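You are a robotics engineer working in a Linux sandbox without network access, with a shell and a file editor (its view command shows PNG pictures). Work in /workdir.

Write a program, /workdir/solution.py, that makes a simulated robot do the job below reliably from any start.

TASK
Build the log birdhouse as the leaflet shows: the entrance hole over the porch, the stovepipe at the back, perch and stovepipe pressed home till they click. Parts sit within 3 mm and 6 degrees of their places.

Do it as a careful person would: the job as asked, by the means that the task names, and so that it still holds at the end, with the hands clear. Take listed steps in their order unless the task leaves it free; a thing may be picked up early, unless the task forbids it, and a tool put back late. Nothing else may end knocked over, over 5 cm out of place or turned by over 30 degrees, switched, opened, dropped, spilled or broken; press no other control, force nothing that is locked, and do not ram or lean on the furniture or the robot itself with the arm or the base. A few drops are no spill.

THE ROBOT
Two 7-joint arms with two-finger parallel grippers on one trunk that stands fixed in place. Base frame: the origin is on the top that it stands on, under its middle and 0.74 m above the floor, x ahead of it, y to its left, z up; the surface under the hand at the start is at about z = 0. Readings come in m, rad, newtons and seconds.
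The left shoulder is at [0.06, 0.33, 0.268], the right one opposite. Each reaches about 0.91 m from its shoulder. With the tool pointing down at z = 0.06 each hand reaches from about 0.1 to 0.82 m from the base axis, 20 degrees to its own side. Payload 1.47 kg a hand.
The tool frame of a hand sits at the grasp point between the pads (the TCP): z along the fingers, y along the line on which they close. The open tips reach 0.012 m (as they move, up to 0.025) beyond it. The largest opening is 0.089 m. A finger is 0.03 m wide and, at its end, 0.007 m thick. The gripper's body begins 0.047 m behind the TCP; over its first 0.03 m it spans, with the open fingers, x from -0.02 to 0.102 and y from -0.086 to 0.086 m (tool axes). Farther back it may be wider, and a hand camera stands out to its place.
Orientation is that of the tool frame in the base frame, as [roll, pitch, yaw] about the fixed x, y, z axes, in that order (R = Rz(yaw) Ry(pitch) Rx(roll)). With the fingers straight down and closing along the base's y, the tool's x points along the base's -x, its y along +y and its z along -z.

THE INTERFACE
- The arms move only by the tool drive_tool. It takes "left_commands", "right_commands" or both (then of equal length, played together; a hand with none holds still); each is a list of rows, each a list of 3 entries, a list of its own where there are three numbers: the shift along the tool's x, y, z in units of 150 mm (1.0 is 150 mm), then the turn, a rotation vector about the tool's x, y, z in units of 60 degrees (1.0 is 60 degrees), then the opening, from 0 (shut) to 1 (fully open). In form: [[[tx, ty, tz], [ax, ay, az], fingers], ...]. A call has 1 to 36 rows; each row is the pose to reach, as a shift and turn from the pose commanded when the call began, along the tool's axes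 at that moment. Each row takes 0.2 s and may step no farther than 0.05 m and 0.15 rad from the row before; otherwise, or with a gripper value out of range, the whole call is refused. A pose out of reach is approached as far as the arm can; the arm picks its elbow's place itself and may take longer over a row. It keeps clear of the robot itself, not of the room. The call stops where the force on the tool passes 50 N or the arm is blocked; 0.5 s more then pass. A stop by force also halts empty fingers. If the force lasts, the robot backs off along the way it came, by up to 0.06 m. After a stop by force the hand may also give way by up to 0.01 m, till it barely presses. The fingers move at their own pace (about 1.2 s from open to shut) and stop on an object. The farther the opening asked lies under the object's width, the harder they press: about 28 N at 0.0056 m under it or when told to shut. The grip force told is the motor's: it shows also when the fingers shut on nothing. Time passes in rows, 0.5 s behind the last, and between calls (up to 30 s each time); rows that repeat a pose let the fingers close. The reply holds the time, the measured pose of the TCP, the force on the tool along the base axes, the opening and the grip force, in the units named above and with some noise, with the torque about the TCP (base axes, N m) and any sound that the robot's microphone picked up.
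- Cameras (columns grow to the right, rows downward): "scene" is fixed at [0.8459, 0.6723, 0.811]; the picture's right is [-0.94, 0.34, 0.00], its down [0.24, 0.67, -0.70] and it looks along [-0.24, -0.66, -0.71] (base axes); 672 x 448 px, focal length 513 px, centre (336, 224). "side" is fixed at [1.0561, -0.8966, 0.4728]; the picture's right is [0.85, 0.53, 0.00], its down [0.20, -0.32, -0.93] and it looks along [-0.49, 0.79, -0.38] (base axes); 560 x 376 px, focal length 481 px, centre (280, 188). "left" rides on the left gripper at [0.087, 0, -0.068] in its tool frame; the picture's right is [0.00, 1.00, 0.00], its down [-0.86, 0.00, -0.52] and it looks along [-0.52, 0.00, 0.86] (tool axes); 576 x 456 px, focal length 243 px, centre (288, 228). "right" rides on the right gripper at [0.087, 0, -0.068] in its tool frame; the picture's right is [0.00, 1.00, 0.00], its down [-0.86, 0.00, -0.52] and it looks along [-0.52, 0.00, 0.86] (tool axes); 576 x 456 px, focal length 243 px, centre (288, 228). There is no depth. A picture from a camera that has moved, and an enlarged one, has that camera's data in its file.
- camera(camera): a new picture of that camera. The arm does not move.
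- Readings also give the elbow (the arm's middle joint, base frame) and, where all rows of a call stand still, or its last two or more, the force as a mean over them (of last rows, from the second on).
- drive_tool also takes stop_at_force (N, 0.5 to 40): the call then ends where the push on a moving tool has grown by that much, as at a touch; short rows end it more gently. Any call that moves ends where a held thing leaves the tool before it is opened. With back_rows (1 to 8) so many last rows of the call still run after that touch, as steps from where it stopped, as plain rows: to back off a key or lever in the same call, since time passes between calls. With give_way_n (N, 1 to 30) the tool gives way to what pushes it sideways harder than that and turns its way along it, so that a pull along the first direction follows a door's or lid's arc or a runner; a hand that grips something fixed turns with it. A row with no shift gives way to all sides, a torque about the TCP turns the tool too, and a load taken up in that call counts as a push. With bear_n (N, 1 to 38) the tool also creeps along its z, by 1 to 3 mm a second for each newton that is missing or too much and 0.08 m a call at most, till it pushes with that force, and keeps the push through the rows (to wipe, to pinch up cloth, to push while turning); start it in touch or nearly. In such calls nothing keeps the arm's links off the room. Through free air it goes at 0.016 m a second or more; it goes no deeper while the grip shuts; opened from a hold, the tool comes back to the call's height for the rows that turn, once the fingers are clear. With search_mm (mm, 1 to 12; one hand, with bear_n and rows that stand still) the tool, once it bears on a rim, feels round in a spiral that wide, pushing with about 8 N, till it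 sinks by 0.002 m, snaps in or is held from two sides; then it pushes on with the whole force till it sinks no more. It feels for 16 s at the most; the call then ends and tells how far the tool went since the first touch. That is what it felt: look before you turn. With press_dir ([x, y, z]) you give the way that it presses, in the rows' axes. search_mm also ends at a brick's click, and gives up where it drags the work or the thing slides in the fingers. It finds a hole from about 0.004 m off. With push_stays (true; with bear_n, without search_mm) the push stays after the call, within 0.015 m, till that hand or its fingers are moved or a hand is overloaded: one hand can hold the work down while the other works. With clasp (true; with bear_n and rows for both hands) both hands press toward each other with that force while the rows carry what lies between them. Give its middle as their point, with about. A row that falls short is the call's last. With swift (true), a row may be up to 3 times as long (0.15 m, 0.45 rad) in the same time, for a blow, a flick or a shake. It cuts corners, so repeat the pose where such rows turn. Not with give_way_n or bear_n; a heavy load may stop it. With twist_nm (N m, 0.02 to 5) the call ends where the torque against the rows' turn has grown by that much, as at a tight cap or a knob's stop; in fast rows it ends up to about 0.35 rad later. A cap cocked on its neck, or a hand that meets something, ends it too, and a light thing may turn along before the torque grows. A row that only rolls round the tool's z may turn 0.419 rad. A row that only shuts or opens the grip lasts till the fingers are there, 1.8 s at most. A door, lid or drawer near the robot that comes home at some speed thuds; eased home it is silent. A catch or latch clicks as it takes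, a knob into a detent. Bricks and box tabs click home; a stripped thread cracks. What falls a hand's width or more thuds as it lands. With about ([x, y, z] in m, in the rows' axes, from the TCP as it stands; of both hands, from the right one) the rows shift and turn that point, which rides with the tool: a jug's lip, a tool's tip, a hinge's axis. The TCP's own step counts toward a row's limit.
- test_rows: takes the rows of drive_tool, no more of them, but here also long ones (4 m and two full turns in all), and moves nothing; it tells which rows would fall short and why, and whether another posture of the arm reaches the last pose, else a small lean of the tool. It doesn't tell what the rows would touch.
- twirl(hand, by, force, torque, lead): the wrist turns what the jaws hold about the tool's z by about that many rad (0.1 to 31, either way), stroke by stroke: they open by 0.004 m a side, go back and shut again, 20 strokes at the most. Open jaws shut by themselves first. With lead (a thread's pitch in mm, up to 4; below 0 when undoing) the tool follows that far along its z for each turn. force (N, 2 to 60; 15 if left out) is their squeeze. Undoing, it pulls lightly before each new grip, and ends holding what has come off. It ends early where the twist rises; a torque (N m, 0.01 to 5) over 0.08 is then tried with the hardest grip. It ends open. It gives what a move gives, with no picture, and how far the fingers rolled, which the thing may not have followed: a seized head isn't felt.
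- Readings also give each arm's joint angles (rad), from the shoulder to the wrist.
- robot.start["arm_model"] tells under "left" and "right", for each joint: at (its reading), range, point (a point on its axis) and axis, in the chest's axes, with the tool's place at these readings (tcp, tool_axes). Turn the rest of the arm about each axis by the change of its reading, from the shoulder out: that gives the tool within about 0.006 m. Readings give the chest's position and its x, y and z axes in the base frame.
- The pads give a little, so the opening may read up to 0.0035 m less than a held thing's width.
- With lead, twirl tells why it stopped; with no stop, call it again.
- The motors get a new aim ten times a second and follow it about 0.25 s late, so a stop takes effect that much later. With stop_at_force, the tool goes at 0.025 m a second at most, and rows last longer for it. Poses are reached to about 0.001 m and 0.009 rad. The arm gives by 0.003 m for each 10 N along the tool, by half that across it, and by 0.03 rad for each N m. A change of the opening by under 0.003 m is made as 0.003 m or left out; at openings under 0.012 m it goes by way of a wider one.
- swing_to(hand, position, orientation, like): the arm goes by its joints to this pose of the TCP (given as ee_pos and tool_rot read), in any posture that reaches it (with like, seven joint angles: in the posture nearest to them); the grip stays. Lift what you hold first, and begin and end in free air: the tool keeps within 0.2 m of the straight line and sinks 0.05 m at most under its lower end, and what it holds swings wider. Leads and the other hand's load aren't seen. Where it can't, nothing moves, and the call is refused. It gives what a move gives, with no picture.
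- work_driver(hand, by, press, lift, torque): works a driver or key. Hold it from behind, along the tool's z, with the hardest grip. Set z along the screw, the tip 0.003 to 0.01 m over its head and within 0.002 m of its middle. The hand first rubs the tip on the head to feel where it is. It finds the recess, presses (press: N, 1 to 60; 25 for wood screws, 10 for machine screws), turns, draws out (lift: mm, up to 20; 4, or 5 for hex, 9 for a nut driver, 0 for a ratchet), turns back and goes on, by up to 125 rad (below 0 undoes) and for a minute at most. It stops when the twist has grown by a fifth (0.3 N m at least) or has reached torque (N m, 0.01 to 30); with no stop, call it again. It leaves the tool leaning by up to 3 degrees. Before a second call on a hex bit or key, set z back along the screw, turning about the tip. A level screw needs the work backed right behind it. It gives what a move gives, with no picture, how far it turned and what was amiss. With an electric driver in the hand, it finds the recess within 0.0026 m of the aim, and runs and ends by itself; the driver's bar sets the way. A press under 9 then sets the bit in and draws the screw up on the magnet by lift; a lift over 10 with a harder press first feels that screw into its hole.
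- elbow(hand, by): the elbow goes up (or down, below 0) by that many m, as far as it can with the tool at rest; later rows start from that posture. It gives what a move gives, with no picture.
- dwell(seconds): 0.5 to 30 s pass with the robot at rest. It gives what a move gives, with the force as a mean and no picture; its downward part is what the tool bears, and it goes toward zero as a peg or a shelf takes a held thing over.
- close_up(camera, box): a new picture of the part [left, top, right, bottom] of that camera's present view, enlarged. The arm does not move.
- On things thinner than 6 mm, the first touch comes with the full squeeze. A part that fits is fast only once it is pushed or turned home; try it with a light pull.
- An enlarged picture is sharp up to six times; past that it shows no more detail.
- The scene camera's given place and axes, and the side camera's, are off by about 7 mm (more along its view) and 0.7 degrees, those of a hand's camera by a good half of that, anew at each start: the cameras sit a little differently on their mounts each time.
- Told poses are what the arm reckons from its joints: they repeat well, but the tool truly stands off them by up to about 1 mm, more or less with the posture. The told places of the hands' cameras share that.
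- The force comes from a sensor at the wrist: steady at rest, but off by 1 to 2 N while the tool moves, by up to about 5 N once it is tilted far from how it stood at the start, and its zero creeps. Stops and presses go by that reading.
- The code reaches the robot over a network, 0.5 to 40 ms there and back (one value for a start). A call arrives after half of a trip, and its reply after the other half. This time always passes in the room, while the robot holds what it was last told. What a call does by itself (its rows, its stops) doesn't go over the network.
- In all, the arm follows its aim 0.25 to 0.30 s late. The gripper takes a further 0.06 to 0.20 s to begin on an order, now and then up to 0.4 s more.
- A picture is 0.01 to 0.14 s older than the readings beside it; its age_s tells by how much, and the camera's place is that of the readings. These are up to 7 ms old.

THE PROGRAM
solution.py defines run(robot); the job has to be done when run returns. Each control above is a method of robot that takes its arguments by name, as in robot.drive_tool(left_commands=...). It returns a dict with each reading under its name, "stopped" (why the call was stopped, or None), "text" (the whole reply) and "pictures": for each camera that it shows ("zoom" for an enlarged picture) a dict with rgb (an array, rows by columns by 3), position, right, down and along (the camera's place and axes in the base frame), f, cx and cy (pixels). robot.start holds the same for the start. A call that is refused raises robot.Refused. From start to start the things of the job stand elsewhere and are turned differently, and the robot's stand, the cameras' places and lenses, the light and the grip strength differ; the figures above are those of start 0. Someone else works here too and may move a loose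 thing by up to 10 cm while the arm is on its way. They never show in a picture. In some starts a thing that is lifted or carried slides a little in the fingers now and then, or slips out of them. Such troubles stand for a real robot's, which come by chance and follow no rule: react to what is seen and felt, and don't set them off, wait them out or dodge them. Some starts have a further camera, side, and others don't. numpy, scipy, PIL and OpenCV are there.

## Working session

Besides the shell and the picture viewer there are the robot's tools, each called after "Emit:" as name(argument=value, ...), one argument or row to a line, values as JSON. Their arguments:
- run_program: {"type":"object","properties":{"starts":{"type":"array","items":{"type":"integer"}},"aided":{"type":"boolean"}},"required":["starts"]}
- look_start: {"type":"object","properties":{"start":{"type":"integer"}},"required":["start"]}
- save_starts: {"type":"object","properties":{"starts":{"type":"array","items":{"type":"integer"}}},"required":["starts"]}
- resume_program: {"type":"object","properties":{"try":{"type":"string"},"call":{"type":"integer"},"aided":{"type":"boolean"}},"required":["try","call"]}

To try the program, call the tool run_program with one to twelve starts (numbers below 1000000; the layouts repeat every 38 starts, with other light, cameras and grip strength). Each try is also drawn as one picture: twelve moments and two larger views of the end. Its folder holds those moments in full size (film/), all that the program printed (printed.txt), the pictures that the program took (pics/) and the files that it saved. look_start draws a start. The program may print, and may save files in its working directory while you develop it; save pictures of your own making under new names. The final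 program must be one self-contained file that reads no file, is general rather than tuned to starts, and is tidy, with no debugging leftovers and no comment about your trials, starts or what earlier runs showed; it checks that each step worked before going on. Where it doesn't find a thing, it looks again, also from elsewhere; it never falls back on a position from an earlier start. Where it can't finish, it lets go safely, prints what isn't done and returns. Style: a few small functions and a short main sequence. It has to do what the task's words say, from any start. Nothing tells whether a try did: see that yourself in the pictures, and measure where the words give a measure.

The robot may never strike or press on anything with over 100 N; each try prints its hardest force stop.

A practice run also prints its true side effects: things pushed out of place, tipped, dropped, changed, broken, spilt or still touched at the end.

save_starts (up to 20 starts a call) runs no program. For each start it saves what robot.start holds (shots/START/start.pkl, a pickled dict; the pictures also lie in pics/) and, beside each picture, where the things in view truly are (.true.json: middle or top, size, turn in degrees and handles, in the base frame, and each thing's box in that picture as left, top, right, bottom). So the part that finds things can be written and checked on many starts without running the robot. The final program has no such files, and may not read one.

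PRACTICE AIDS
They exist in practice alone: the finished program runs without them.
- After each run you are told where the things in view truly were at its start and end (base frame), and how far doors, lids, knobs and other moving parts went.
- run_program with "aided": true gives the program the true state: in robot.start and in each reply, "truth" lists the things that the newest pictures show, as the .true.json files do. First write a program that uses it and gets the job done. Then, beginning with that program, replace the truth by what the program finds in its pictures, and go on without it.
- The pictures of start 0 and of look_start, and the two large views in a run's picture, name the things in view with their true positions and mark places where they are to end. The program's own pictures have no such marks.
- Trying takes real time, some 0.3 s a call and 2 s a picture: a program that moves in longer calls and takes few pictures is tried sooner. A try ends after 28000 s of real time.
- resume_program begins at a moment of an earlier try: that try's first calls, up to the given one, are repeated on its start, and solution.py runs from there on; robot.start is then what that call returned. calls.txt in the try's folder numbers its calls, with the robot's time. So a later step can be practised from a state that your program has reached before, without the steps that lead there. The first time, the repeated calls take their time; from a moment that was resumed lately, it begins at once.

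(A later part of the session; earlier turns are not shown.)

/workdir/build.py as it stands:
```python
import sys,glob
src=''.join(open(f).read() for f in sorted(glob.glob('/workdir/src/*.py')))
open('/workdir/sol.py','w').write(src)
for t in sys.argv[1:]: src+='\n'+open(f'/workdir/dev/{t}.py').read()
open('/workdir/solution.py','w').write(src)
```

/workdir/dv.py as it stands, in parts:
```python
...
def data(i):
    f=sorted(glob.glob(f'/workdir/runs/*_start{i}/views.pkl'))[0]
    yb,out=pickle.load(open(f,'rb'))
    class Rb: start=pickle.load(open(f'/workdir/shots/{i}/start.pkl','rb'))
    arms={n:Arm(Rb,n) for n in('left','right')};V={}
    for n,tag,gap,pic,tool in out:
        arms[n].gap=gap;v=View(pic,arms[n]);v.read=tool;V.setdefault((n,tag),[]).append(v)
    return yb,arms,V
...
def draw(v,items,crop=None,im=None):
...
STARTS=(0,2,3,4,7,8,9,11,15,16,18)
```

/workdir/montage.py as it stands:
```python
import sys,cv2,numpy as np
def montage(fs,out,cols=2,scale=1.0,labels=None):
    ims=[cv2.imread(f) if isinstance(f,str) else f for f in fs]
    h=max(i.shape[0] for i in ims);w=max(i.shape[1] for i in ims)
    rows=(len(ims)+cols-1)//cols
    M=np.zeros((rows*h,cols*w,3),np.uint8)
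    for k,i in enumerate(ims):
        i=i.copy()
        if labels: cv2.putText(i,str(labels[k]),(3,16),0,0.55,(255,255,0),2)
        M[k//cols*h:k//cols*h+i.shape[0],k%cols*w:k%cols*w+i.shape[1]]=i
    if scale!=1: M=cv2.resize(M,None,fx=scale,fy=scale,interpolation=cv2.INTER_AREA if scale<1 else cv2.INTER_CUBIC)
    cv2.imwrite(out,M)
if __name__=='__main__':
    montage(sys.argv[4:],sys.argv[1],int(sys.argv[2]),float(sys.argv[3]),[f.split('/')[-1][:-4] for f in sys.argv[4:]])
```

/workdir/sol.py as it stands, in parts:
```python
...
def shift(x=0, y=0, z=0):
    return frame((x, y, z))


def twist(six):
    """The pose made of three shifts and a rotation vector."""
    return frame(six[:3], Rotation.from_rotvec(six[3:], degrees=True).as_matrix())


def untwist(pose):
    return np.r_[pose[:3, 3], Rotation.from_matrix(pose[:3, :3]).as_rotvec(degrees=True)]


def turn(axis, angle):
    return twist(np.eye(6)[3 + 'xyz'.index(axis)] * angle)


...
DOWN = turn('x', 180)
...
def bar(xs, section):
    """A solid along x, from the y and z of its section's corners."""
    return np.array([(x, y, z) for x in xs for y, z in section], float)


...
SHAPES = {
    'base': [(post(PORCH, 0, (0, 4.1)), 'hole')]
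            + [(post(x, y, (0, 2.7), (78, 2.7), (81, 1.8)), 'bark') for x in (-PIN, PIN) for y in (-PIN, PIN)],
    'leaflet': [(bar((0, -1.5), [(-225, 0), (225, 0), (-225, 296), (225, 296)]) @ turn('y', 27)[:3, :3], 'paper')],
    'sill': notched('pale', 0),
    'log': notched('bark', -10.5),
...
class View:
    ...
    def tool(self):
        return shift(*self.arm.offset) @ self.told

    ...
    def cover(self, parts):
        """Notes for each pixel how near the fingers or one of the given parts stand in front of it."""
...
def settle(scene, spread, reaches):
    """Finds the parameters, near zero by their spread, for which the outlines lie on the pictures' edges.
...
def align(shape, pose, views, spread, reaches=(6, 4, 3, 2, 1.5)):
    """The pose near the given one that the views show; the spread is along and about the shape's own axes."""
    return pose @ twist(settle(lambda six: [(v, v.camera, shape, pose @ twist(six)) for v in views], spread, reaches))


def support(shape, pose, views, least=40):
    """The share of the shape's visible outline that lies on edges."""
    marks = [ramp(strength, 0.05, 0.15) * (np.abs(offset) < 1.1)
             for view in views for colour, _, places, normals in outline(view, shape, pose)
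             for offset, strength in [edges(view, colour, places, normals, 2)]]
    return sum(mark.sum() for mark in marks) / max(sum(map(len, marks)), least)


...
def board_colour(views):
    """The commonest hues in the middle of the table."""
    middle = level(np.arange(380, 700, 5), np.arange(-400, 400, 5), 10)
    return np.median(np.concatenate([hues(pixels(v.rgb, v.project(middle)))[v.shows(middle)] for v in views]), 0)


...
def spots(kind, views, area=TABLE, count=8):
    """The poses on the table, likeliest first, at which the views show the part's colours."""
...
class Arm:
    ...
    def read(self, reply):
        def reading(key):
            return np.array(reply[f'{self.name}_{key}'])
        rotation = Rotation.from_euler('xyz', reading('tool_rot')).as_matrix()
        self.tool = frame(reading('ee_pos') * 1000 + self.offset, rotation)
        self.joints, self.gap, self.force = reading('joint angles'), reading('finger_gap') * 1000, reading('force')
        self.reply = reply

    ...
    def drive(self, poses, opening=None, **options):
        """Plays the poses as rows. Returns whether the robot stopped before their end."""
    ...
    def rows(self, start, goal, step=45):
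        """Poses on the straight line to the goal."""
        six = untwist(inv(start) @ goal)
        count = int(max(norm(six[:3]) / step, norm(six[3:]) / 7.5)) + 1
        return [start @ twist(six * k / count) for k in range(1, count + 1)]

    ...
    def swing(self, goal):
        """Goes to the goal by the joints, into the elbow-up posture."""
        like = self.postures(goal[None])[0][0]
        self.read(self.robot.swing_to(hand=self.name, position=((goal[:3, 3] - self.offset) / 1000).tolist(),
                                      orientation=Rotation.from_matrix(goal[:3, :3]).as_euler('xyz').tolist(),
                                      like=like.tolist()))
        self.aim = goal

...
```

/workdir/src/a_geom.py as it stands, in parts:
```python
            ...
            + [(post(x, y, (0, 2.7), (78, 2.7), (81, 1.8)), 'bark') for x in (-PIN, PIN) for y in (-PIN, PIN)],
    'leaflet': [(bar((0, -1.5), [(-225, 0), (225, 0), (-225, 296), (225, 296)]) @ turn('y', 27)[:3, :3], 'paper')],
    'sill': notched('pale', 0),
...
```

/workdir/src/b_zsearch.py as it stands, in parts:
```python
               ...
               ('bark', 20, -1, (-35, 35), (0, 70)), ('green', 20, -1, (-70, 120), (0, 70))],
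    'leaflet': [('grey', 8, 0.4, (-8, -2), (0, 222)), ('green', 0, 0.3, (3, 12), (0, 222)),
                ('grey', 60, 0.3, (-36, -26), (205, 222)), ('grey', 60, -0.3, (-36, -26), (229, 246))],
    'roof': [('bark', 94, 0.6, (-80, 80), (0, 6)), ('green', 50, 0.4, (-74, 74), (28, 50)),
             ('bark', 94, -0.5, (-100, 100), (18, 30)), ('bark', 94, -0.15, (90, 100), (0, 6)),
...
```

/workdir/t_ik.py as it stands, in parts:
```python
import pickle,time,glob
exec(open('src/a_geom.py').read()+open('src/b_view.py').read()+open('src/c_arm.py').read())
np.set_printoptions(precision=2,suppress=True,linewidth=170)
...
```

View /workdir/v/a.png

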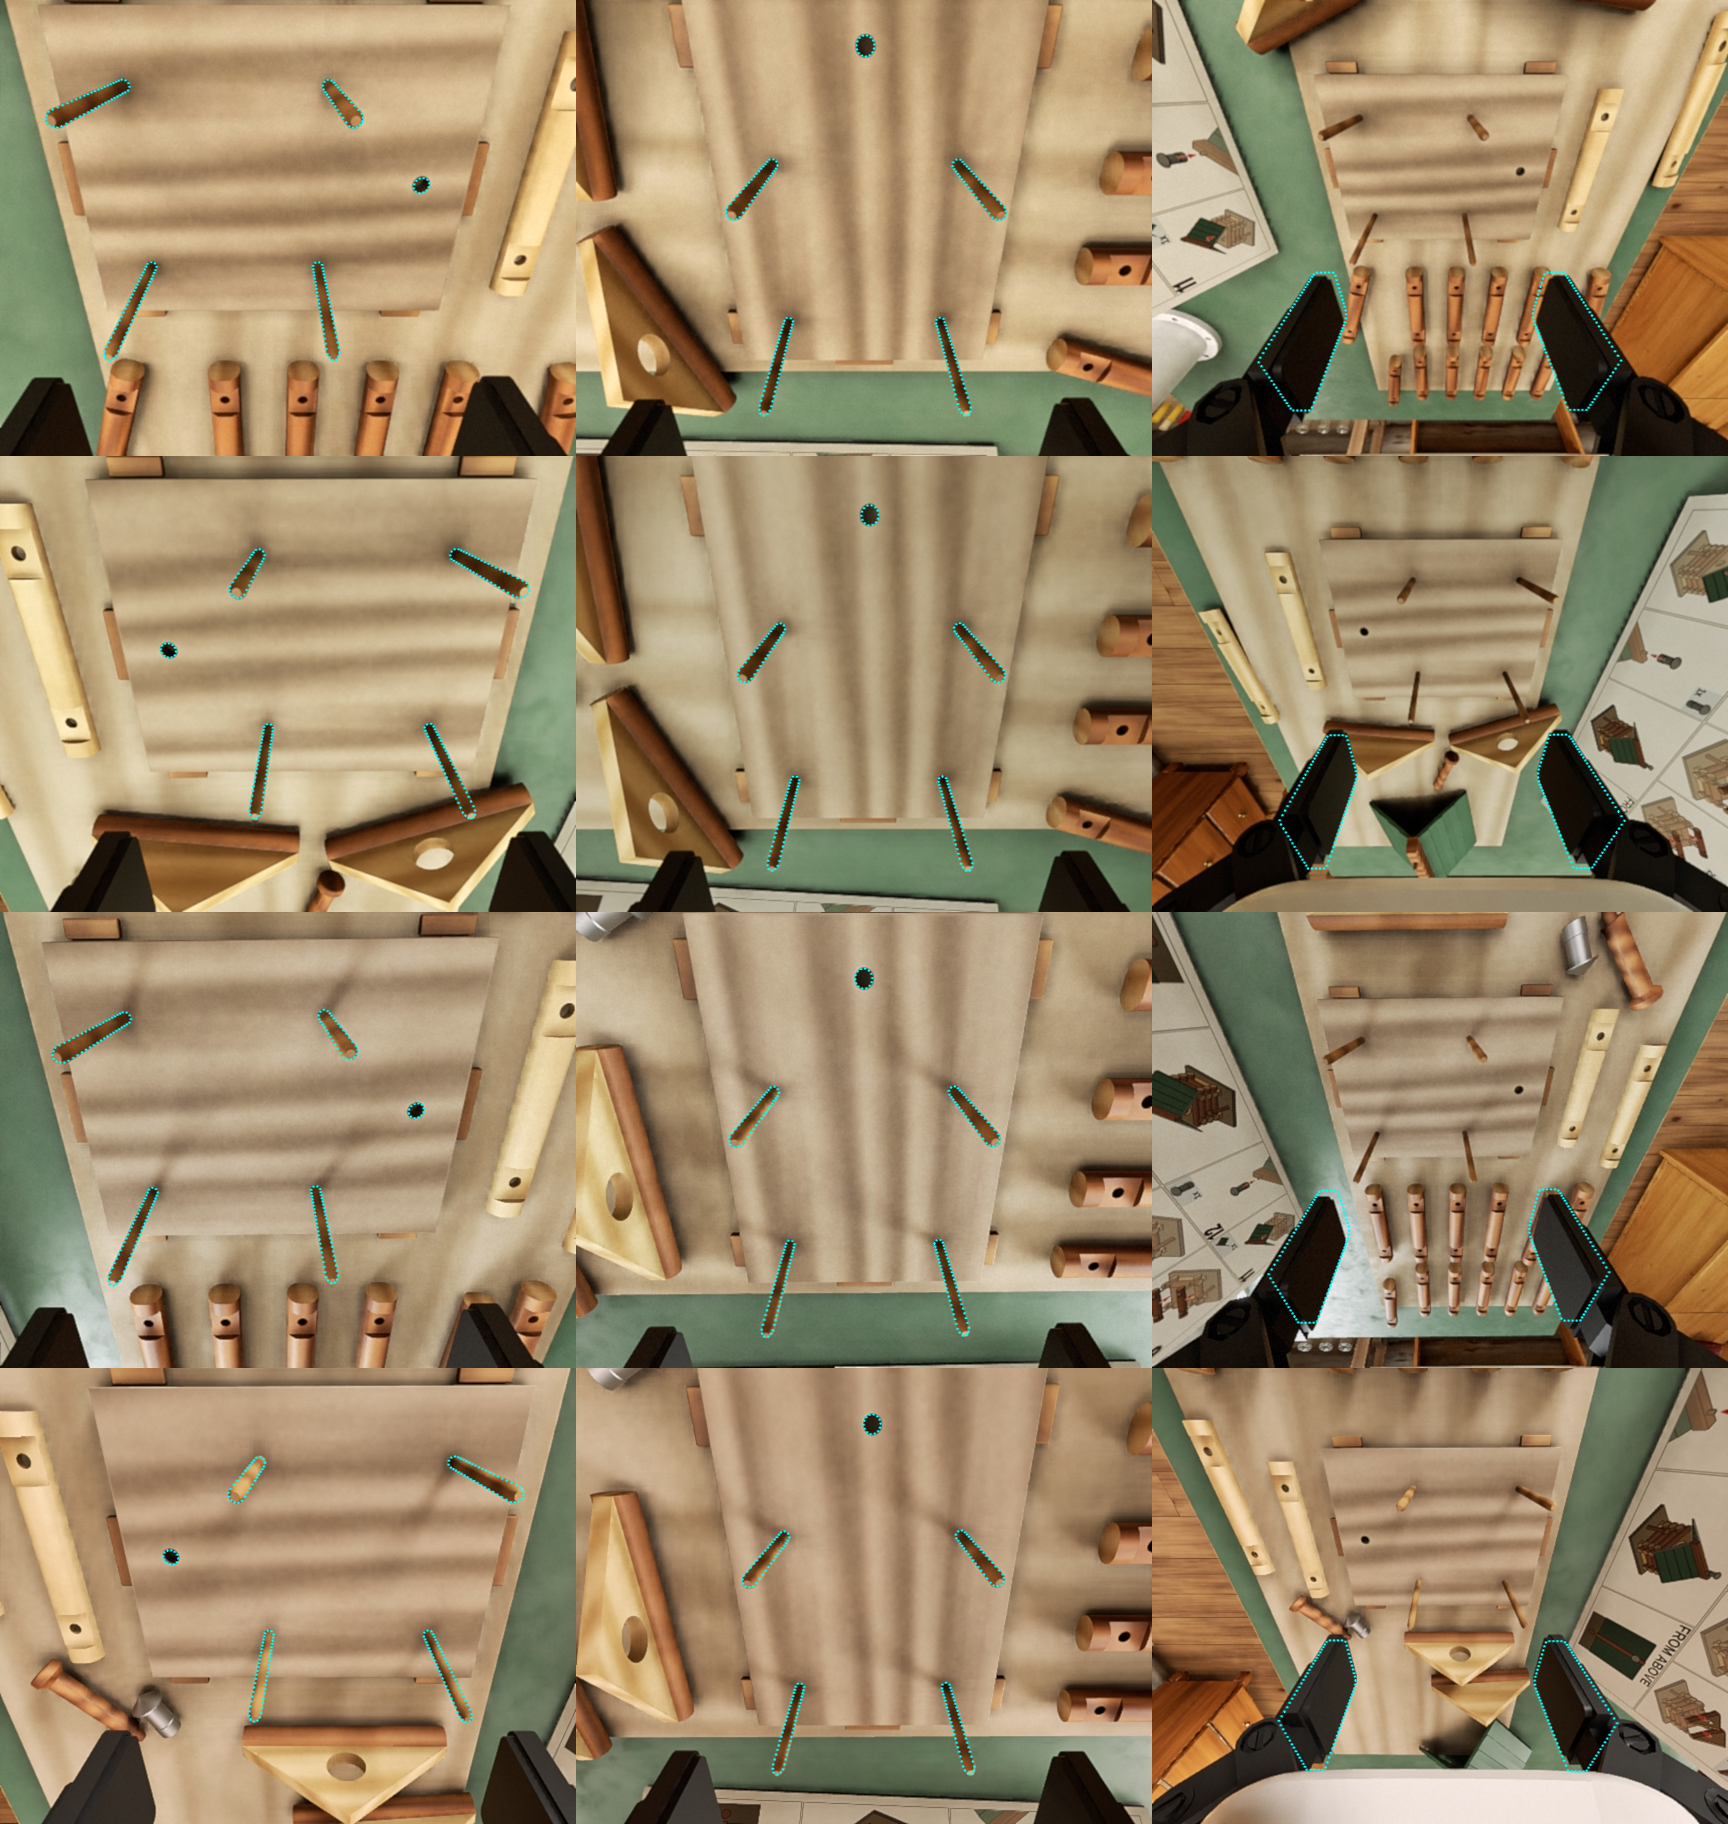

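```bash
cd /workdir && cat >> dv.py <<'EOF'
def calibrated(i):
    yb,arms,V=data(i);base=None
    for n,a in arms.items():
        a.board_colour=board_colour(V[n,'survey'])
        B=align(SHAPES['base'],shift(465,yb,20),V[n,'calib'][:1],(6,6,.1,.1,.1,3),(8,6,4,3,2))
        def scene(p): return [(v,v.tool@a.lens@twist(p[:6]),SHAPES['base'],B@twist(p[6:])) for v in V[n,'calibz']]
        p=settle(scene,[4,4,5,.6,.6,.6,5,5,.1,.1,.1,2],(24,16,10,6,4,3,2,2))
        a.lens=a.lens@twist(p[:6]);B=B@twist(p[6:])
        if base is None: base=B
        a.offset=base[:3,3]-B[:3,3]
    for vs in V.values():
        for v in vs: v.cover([])
    return base,arms,V
def tpose(t):
    return np.array(t['centre'])*1000,t['yaw'],t['tilt']
EOF
cat > t_l.py <<'EOF'
exec(open('/workdir/dv.py').read())
ims=[]
for i in STARTS:
    base,arms,V=calibrated(i)
    vv=[v for k,vs in V.items() if k[1]!='calibz' for v in vs]
    t=time.time();S=spots('leaflet',vv,((220,380),(-150,150)),count=3)
    out=[]
    for s,T in S:
        T2=align(SHAPES['leaflet'],T,vv,(6,20,.1,.1,2,3),(12,8,6,4,3,2))
        out.append((round(float(s),2),untwist(T)[[0,1,5]].round(),untwist(T2)[[0,1,4,5]].round(1),round(float(support(SHAPES['leaflet'],T2,vv)),2)))
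        if len(out)==1: best=T2
    print(i,round(time.time()-t,1),*out)
    if i in (0,2,3,9,11,16): ims+=[draw(v,[(SHAPES['leaflet'],best)]) for v in (V['left','survey'][3],V['right','survey'][3],V['left','calib'][1])]
montage(ims,'v/a.png',6,0.55)
EOF
python3 t_l.py | sed 's/array//g'
```

```text
0 4.8 (0.79, ([290.,  68.,   0.]), ([285.3,  65.3,   0.6,  -1. ]), 0.4) (0.7, ([292.,  32.,   0.]), ([284.9,  34.8,  -0.3,  -1.3]), 0.49) (0.69, ([292., 136.,   0.]), ([287.2, 135.7,   0. ,  -0.4]), 0.29)
2 4.1 (0.62, ([282., -50.,   4.]), ([273.8, -44.4,   0.6,   3.6]), 0.4) (0.58, ([ 290., -150.,    4.]), ([ 280.5, -150.1,    2.3,    3.4]), 0.4) (0.57, ([276.,  46.,   4.]), ([268.2,  39. ,  -0.4,   3.7]), 0.41)
3 4.4 (0.64, ([296.,  52.,  12.]), ([291.2,  55.2,   2.7,  10. ]), 0.42) (0.6, ([324.,  30.,   4.]), ([320.2,  26. ,  -0.4,   3.6]), 0.23) (0.59, ([286.,  26.,  -8.]), ([282.5,  17.1,   0.7,  -6.4]), 0.2)
4 4.1 (0.7, ([288., -40.,  -8.]), ([279.6, -44.6,  -0.4,  -8.5]), 0.55) (0.66, ([ 274., -144.,   -8.]), ([ 265.4, -141. ,    2.4,   -8.5]), 0.49) (0.66, ([302.,  52.,  -8.]), ([293.8,  53.1,   0.3,  -8.2]), 0.33)
7 4.0 (0.68, ([290.,  56.,   8.]), ([285. ,  56.5,   0.3,   6.8]), 0.42) (0.68, ([302., -40.,   8.]), ([296.2, -38.8,   0.2,   6.7]), 0.44) (0.67, ([298.,  -8.,   8.]), ([293.2, -13.2,  -1.7,   7. ]), 0.67)
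8 4.0 (0.56, ([304.,  34.,  -4.]), ([296.6,  34.3,   2.6,  -3.7]), 0.34) (0.54, ([302.,  12.,  -4.]), ([294.3,   8.2,   0. ,  -3.1]), 0.33) (0.53, ([292., -84.,   0.]), ([284.4, -84.4,   0.8,   0.6]), 0.27)
9 4.0 (0.69, ([298.,  72.,  -4.]), ([291.2,  69. ,   0.9,  -3.9]), 0.5) (0.67, ([296.,  38.,  -4.]), ([289.1,  39.2,  -1.9,  -4.3]), 0.51) (0.62, ([302., 138.,  -4.]), ([297.1, 139. ,   0.7,  -4.3]), 0.3)
11 3.9 (0.55, ([292.,  58.,   0.]), ([282.7,  52.5,  -2.1,  -0.1]), 0.41) (0.53, ([306.,  46.,  -8.]), ([300. ,  48.1,   3. ,  -6.3]), 0.3) (0.52, ([292., 124.,   0.]), ([284.3, 124.6,   0.3,   0.1]), 0.29)
15 4.3 (0.72, ([292.,  12.,   4.]), ([284. ,   8.9,  -0.4,   3.5]), 0.5) (0.65, ([298., -84.,   4.]), ([290.4, -88.7,   0.8,   3.3]), 0.22) (0.63, ([286., 104.,   4.]), ([279.4, 101.4,   0.9,   4.4]), 0.25)
16 3.9 (0.76, ([288.,  16.,  -4.]), ([282.3,  18.5,   0.2,  -4.4]), 0.57) (0.75, ([286., -10.,  -4.]), ([280. ,  -9.9,   0.5,  -4.6]), 0.52) (0.69, ([294.,  88.,  -4.]), ([287.7,  89.5,  -0.4,  -4.5]), 0.33)
18 4.0 (0.73, ([312.,   8.,  12.]), ([307.1,   9. ,  -0.6,  10.9]), 0.6) (0.72, ([306.,  40.,  12.]), ([301.4,  37.9,  -0.2,  11.3]), 0.61) (0.7, ([292., 106.,  12.]), ([287.9, 107.3,  -0.1,  11. ]), 0.36)
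```

View /workdir/v/a.png

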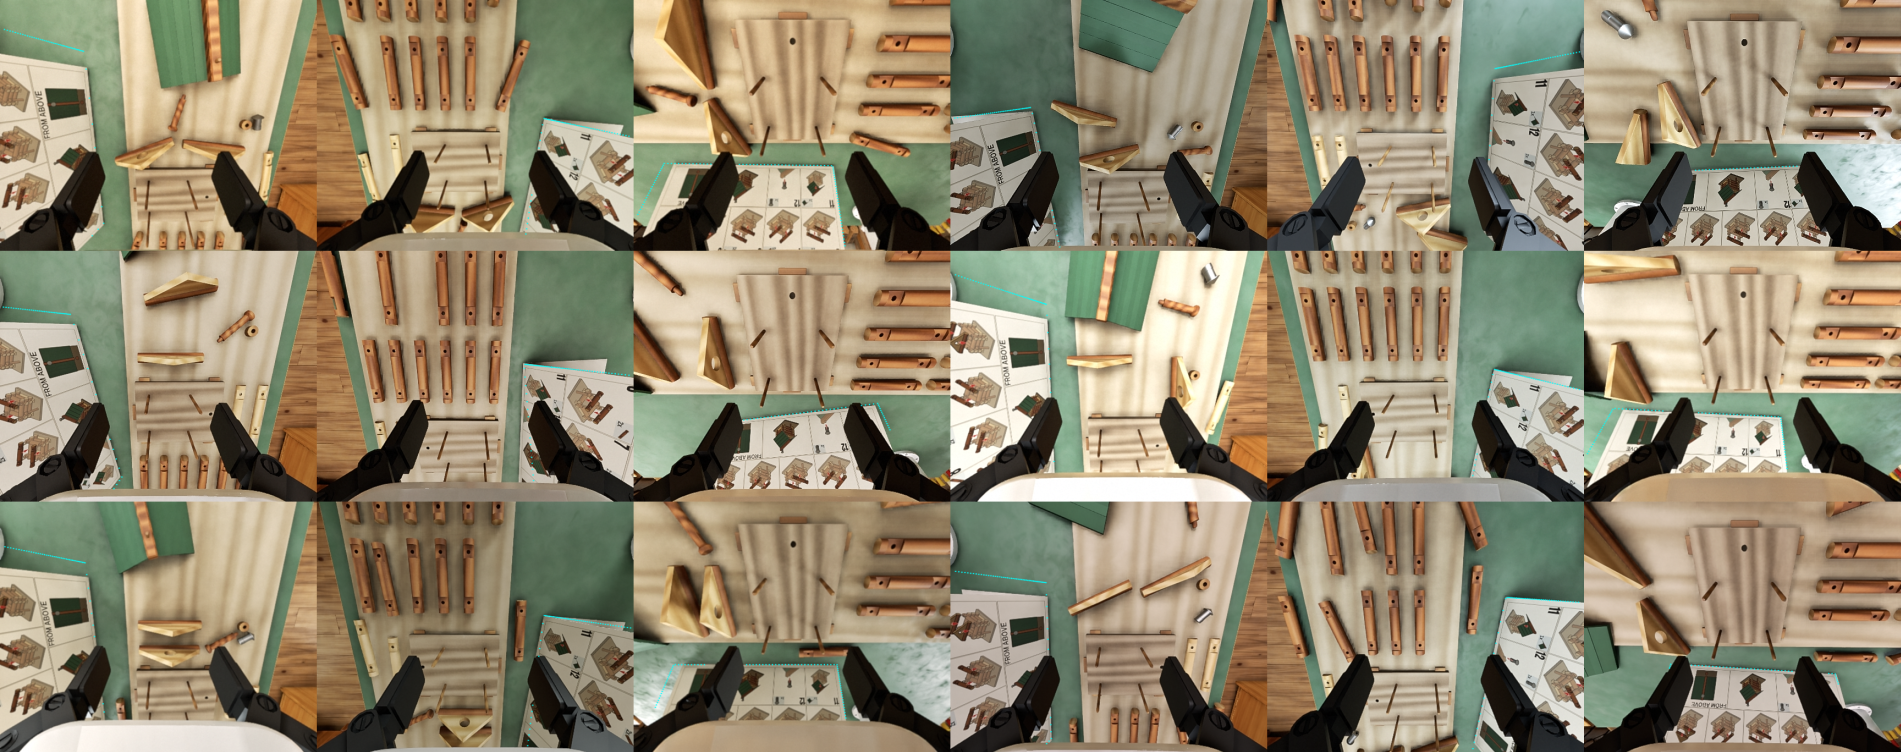

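```bash
cd /workdir && cat > t_l.py <<'EOF'
exec(open('/workdir/dv.py').read())
def leaf(w,h,lean): return [(bar((0,-1.5),[(-w,0),(w,0),(-w,h),(w,h)])@turn('y',lean)[:3,:3],'paper')]
for i,T in ((0,shift(285,50,0)@turn('z',-1.3)),(7,shift(290,20,0)@turn('z',7)),(16,shift(281,5,0)@turn('z',-4.5)),(9,shift(290,55,0)@turn('z',-4.2))):
    base,arms,V=calibrated(i)
    vv=[v for k,vs in V.items() if k[1]!='calibz' for v in vs]
    res=[]
    for w in range(195,220,3):
      for lean in (18,22,26,30):
        T2=align(leaf(w,296,lean),T,vv,(6,20,1,.1,.1,3),(12,8,6,4,3,2))
        res.append((round(float(support(leaf(w,296,lean),T2,vv)),2),w,lean,untwist(T2).round(1)))
    res.sort(key=lambda r:-r[0]);print(i,*res[:4],sep='\n ')
    if i==0:
        _,w,lean,p=res[0];ims=[draw(v,[(leaf(w,296,lean),twist(p))]) for v in (V['left','survey'][3],V['left','survey'][0],V['right','survey'][3],V['left','calib'][1],V['left','calib'][0],V['left','calib'][2])]
montage(ims,'v/a.png',3)
EOF
python3 t_l.py | sed 's/array//g'
```

```text
0
 (0.69, 210, 30, ([288. ,  49.5,   2.9,   0. ,   0. ,  -1.4]))
 (0.62, 210, 26, ([285.5,  50. ,   0.7,  -0. ,  -0. ,  -1. ]))
 (0.61, 204, 26, ([285.7,  44.5,   1.1,  -0. ,   0. ,  -1.3]))
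 (0.59, 204, 22, ([285.3,  44. ,   0.9,  -0. ,  -0. ,  -1.5]))
7
 (0.54, 210, 26, ([289.4,  21.5,   0.5,  -0. ,   0. ,   6.9]))
 (0.53, 207, 30, ([289.2,  24.2,   0.5,  -0. ,  -0. ,   6.9]))
 (0.52, 195, 18, ([289.8,  18.2,   0.5,  -0. ,   0. ,   6.8]))
 (0.52, 195, 22, ([289.8,  18.3,   0.4,  -0. ,  -0. ,   6.9]))
16
 (0.92, 201, 30, ([282.2,   3.4,   1.3,   0. ,   0. ,  -4.6]))
 (0.9, 201, 22, ([281.9,   4.7,   0.8,   0. ,   0. ,  -4.6]))
 (0.89, 201, 26, ([282. ,   4.2,   1.1,   0. ,   0. ,  -4.6]))
 (0.86, 201, 18, ([282. ,   4.8,   0.9,   0. ,   0. ,  -4.6]))
9
 (0.85, 210, 30, ([292.1,  53.9,   2.6,  -0. ,   0. ,  -4. ]))
 (0.74, 210, 26, ([289.7,  54.2,   0.8,  -0. ,  -0. ,  -3.6]))
 (0.68, 210, 22, ([289.1,  53.8,   0.2,   0. ,  -0. ,  -3.7]))
 (0.64, 204, 30, ([292.3,  59.5,   1. ,   0. ,   0. ,  -4.5]))
```

View /workdir/v/a.png

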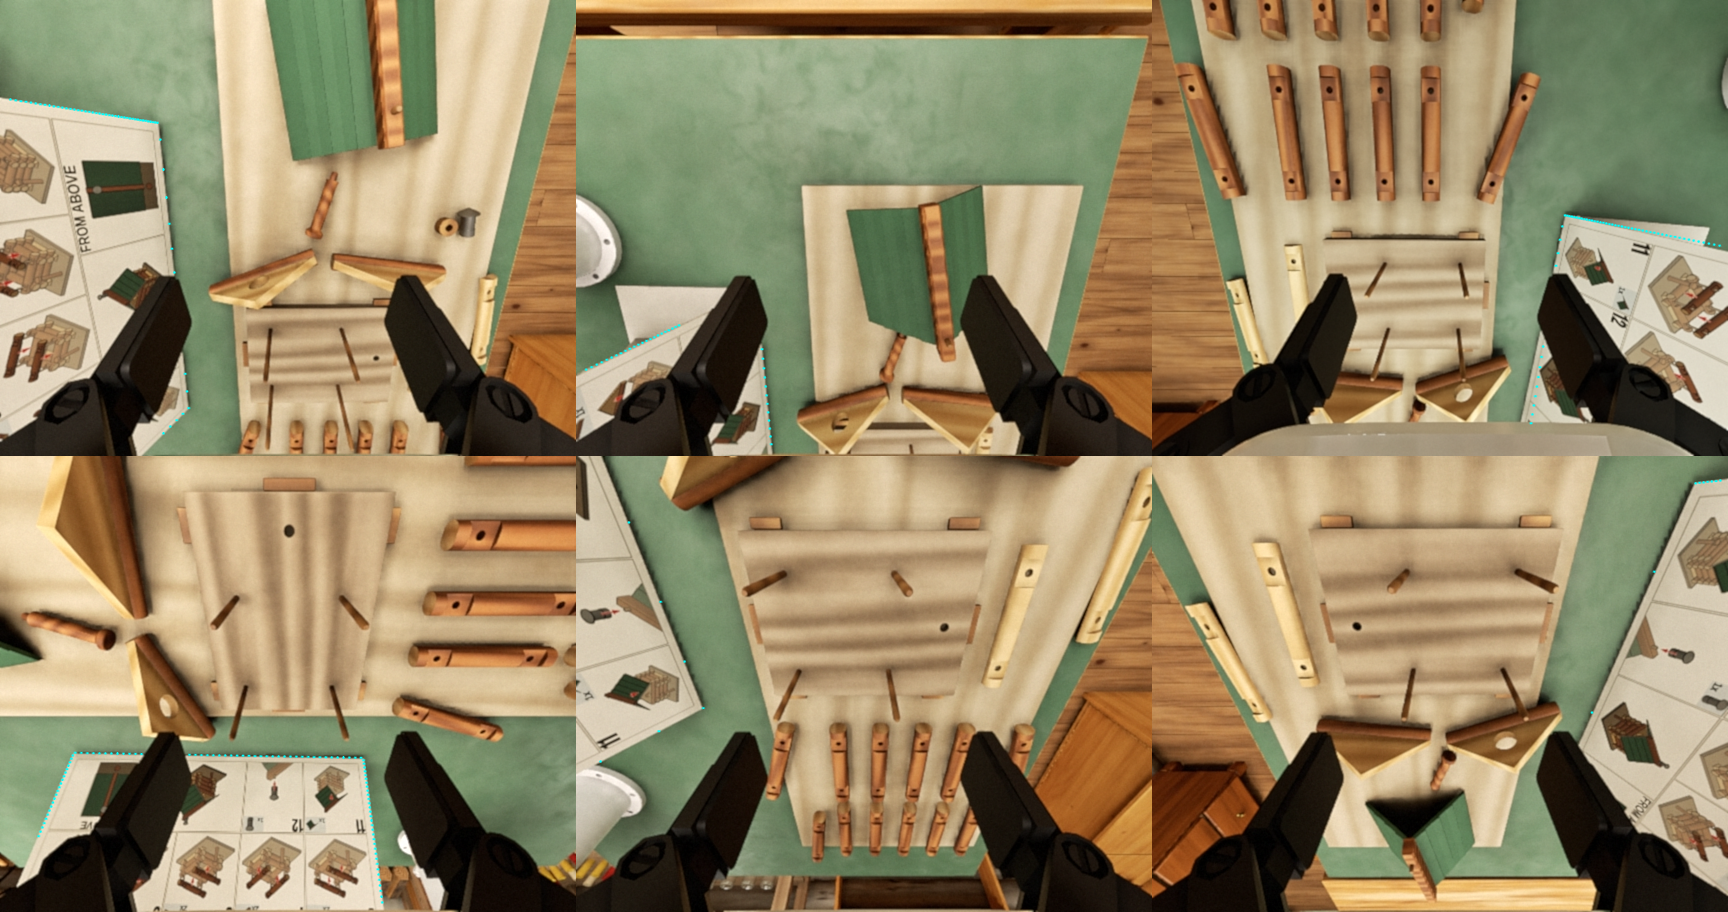

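```bash
cd /workdir && python3 - <<'EOF'
s=open('src/a_geom.py').read()
s=s.replace("[(-225, 0), (225, 0), (-225, 296), (225, 296)]) @ turn('y', 27)","[(-210, 0), (210, 0), (-210, 297), (210, 297)]) @ turn('y', 28)")
open('src/a_geom.py','w').write(s)
s=open('src/b_zsearch.py').read()
old=s[s.index("    'leaflet': ["):s.index("    'roof': [")]
new="""    'leaflet': [('green', 0, -0.5, (-12, -2), (0, 208)), ('green', 0, 0.5, (2, 12), (0, 208)),
                ('green', 0, -0.3, (-40, -2), (185, 208)), ('green', 0, 0.3, (-40, 0), (214, 240))],
"""
open('src/b_zsearch.py','w').write(s.replace(old,new))
EOF
python3 build.py
cat > t_l.py <<'EOF'
exec(open('/workdir/dv.py').read())
ims=[]
for i in STARTS:
    base,arms,V=calibrated(i)
    for vv in ([V[n,'calib'][1] for n in arms],[v for k,vs in V.items() if k[1]!='calibz' for v in vs]):
        t=time.time();S=spots('leaflet',vv,((220,380),(-150,150)),count=2)
        print(i,round(time.time()-t,1),*[(round(float(s),2),untwist(T)[[0,1,5]].round()) for s,T in S])
    ims+=[draw(V['left','calib'][1],[(SHAPES['leaflet'],S[0][1])])[200:]]
montage(ims,'v/a.png',3)
EOF
python3 t_l.py | sed 's/array//g'
```

```text
0 1.0 (0.51, ([294.,  44.,  -4.])) (0.39, ([286., -86.,   0.]))
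0 1.5 (0.59, ([288.,  52.,   0.])) (0.37, ([360., 106., 180.]))
2 1.0 (0.5, ([276., -46.,   4.])) (0.47, ([272.,   8.,   4.]))
2 1.2 (0.76, ([276., -36.,   4.])) (0.49, ([362.,  84., 180.]))
3 0.9 (0.48, ([358., -96., 180.])) (0.48, ([ 358., -124.,  180.]))
3 1.2 (0.45, ([362.,  42., 180.])) (0.45, ([362.,  18., 180.]))
4 1.0 (0.57, ([286., -20.,  -8.])) (0.52, ([358.,  50., 180.]))
4 1.2 (0.71, ([284., -32.,  -8.])) (0.52, ([360.,  38., 180.]))
7 0.9 (0.48, ([358., 146., 180.])) (0.47, ([358.,  92., 180.]))
7 1.2 (0.64, ([296., -24.,   8.])) (0.46, ([362.,  82., 180.]))
8 0.9 (0.45, ([358.,  42., 180.])) (0.36, ([358., -96., 180.]))
8 1.2 (0.54, ([284.,  30.,   0.])) (0.44, ([362.,  34., 180.]))
9 0.9 (0.58, ([292.,  52.,  -4.])) (0.47, ([358., -62., 180.]))
9 1.3 (0.72, ([292.,  54.,  -4.])) (0.46, ([ 362., -126.,  180.]))
11 0.9 (0.49, ([358.,  92., 180.])) (0.47, ([296.,  40.,  -4.]))
11 1.3 (0.59, ([286.,  40.,   0.])) (0.51, ([360.,  44., 180.]))
15 1.1 (0.49, ([356., 138., 180.])) (0.41, ([296.,  12.,   0.]))
15 1.3 (0.57, ([286.,  22.,   4.])) (0.45, ([360., 128., 180.]))
16 0.9 (0.52, ([282., -10.,  -4.])) (0.48, ([358., -96., 180.]))
16 1.1 (0.72, ([284.,   6.,  -4.])) (0.52, ([362., 138., 180.]))
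18 0.9 (0.51, ([304.,  34.,  12.])) (0.48, ([360.,  96., 180.]))
18 1.1 (0.71, ([306.,  24.,  12.])) (0.47, ([ 362., -146.,  180.]))
```

View /workdir/v/a.png

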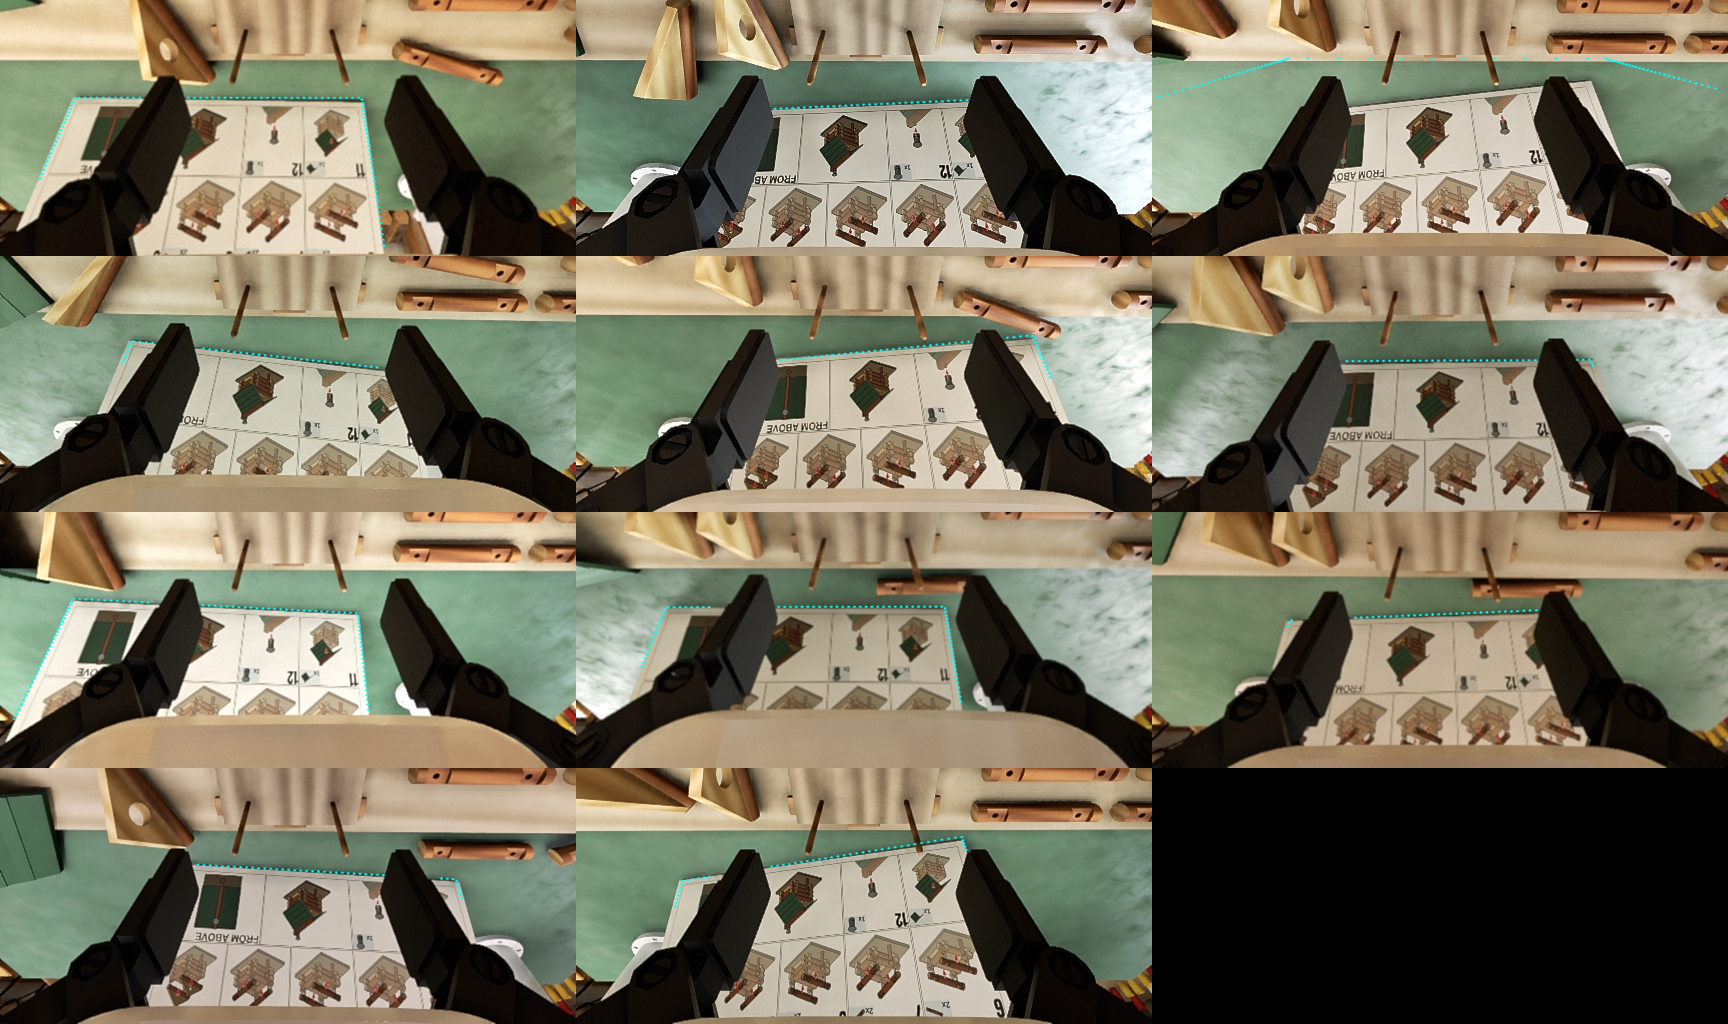

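```bash
cd /workdir && cat > dev/lean.py <<'EOF'
def run(robot):
    arms=[Arm(robot,n) for n in('left','right')]
    park=lambda a:shift(380,a.side*330,260)@turn('z',a.side*90)@DOWN
    for a in arms[::-1]: a.swing(park(a))
    for a in arms:
        for h in ((20,0,-15,-30,-45) if a.side>0 else (-20,0,15,30,45)):
            P=lambda r:shift(60,a.side*330,150)@turn('z',h)@shift(r)@turn('y',-25)@turn('z',a.side*90)@DOWN
            a.drive(a.rows(a.aim,P(560)))
            for r in range(660,900,12):
                st=a.drive(a.rows(a.aim,P(r)))
                k=[(k,a.reply[k]) for k in a.reply if 'leant' in k]
                if k or st: break
            print(a.name,h,r,a.joints.round(3).tolist(),k,a.reply['stopped'])
            a.drive(a.rows(a.aim,P(560)))
        a.drive(a.rows(a.aim,park(a)))
EOF
python3 build.py lean
```

```text
(no output)
```

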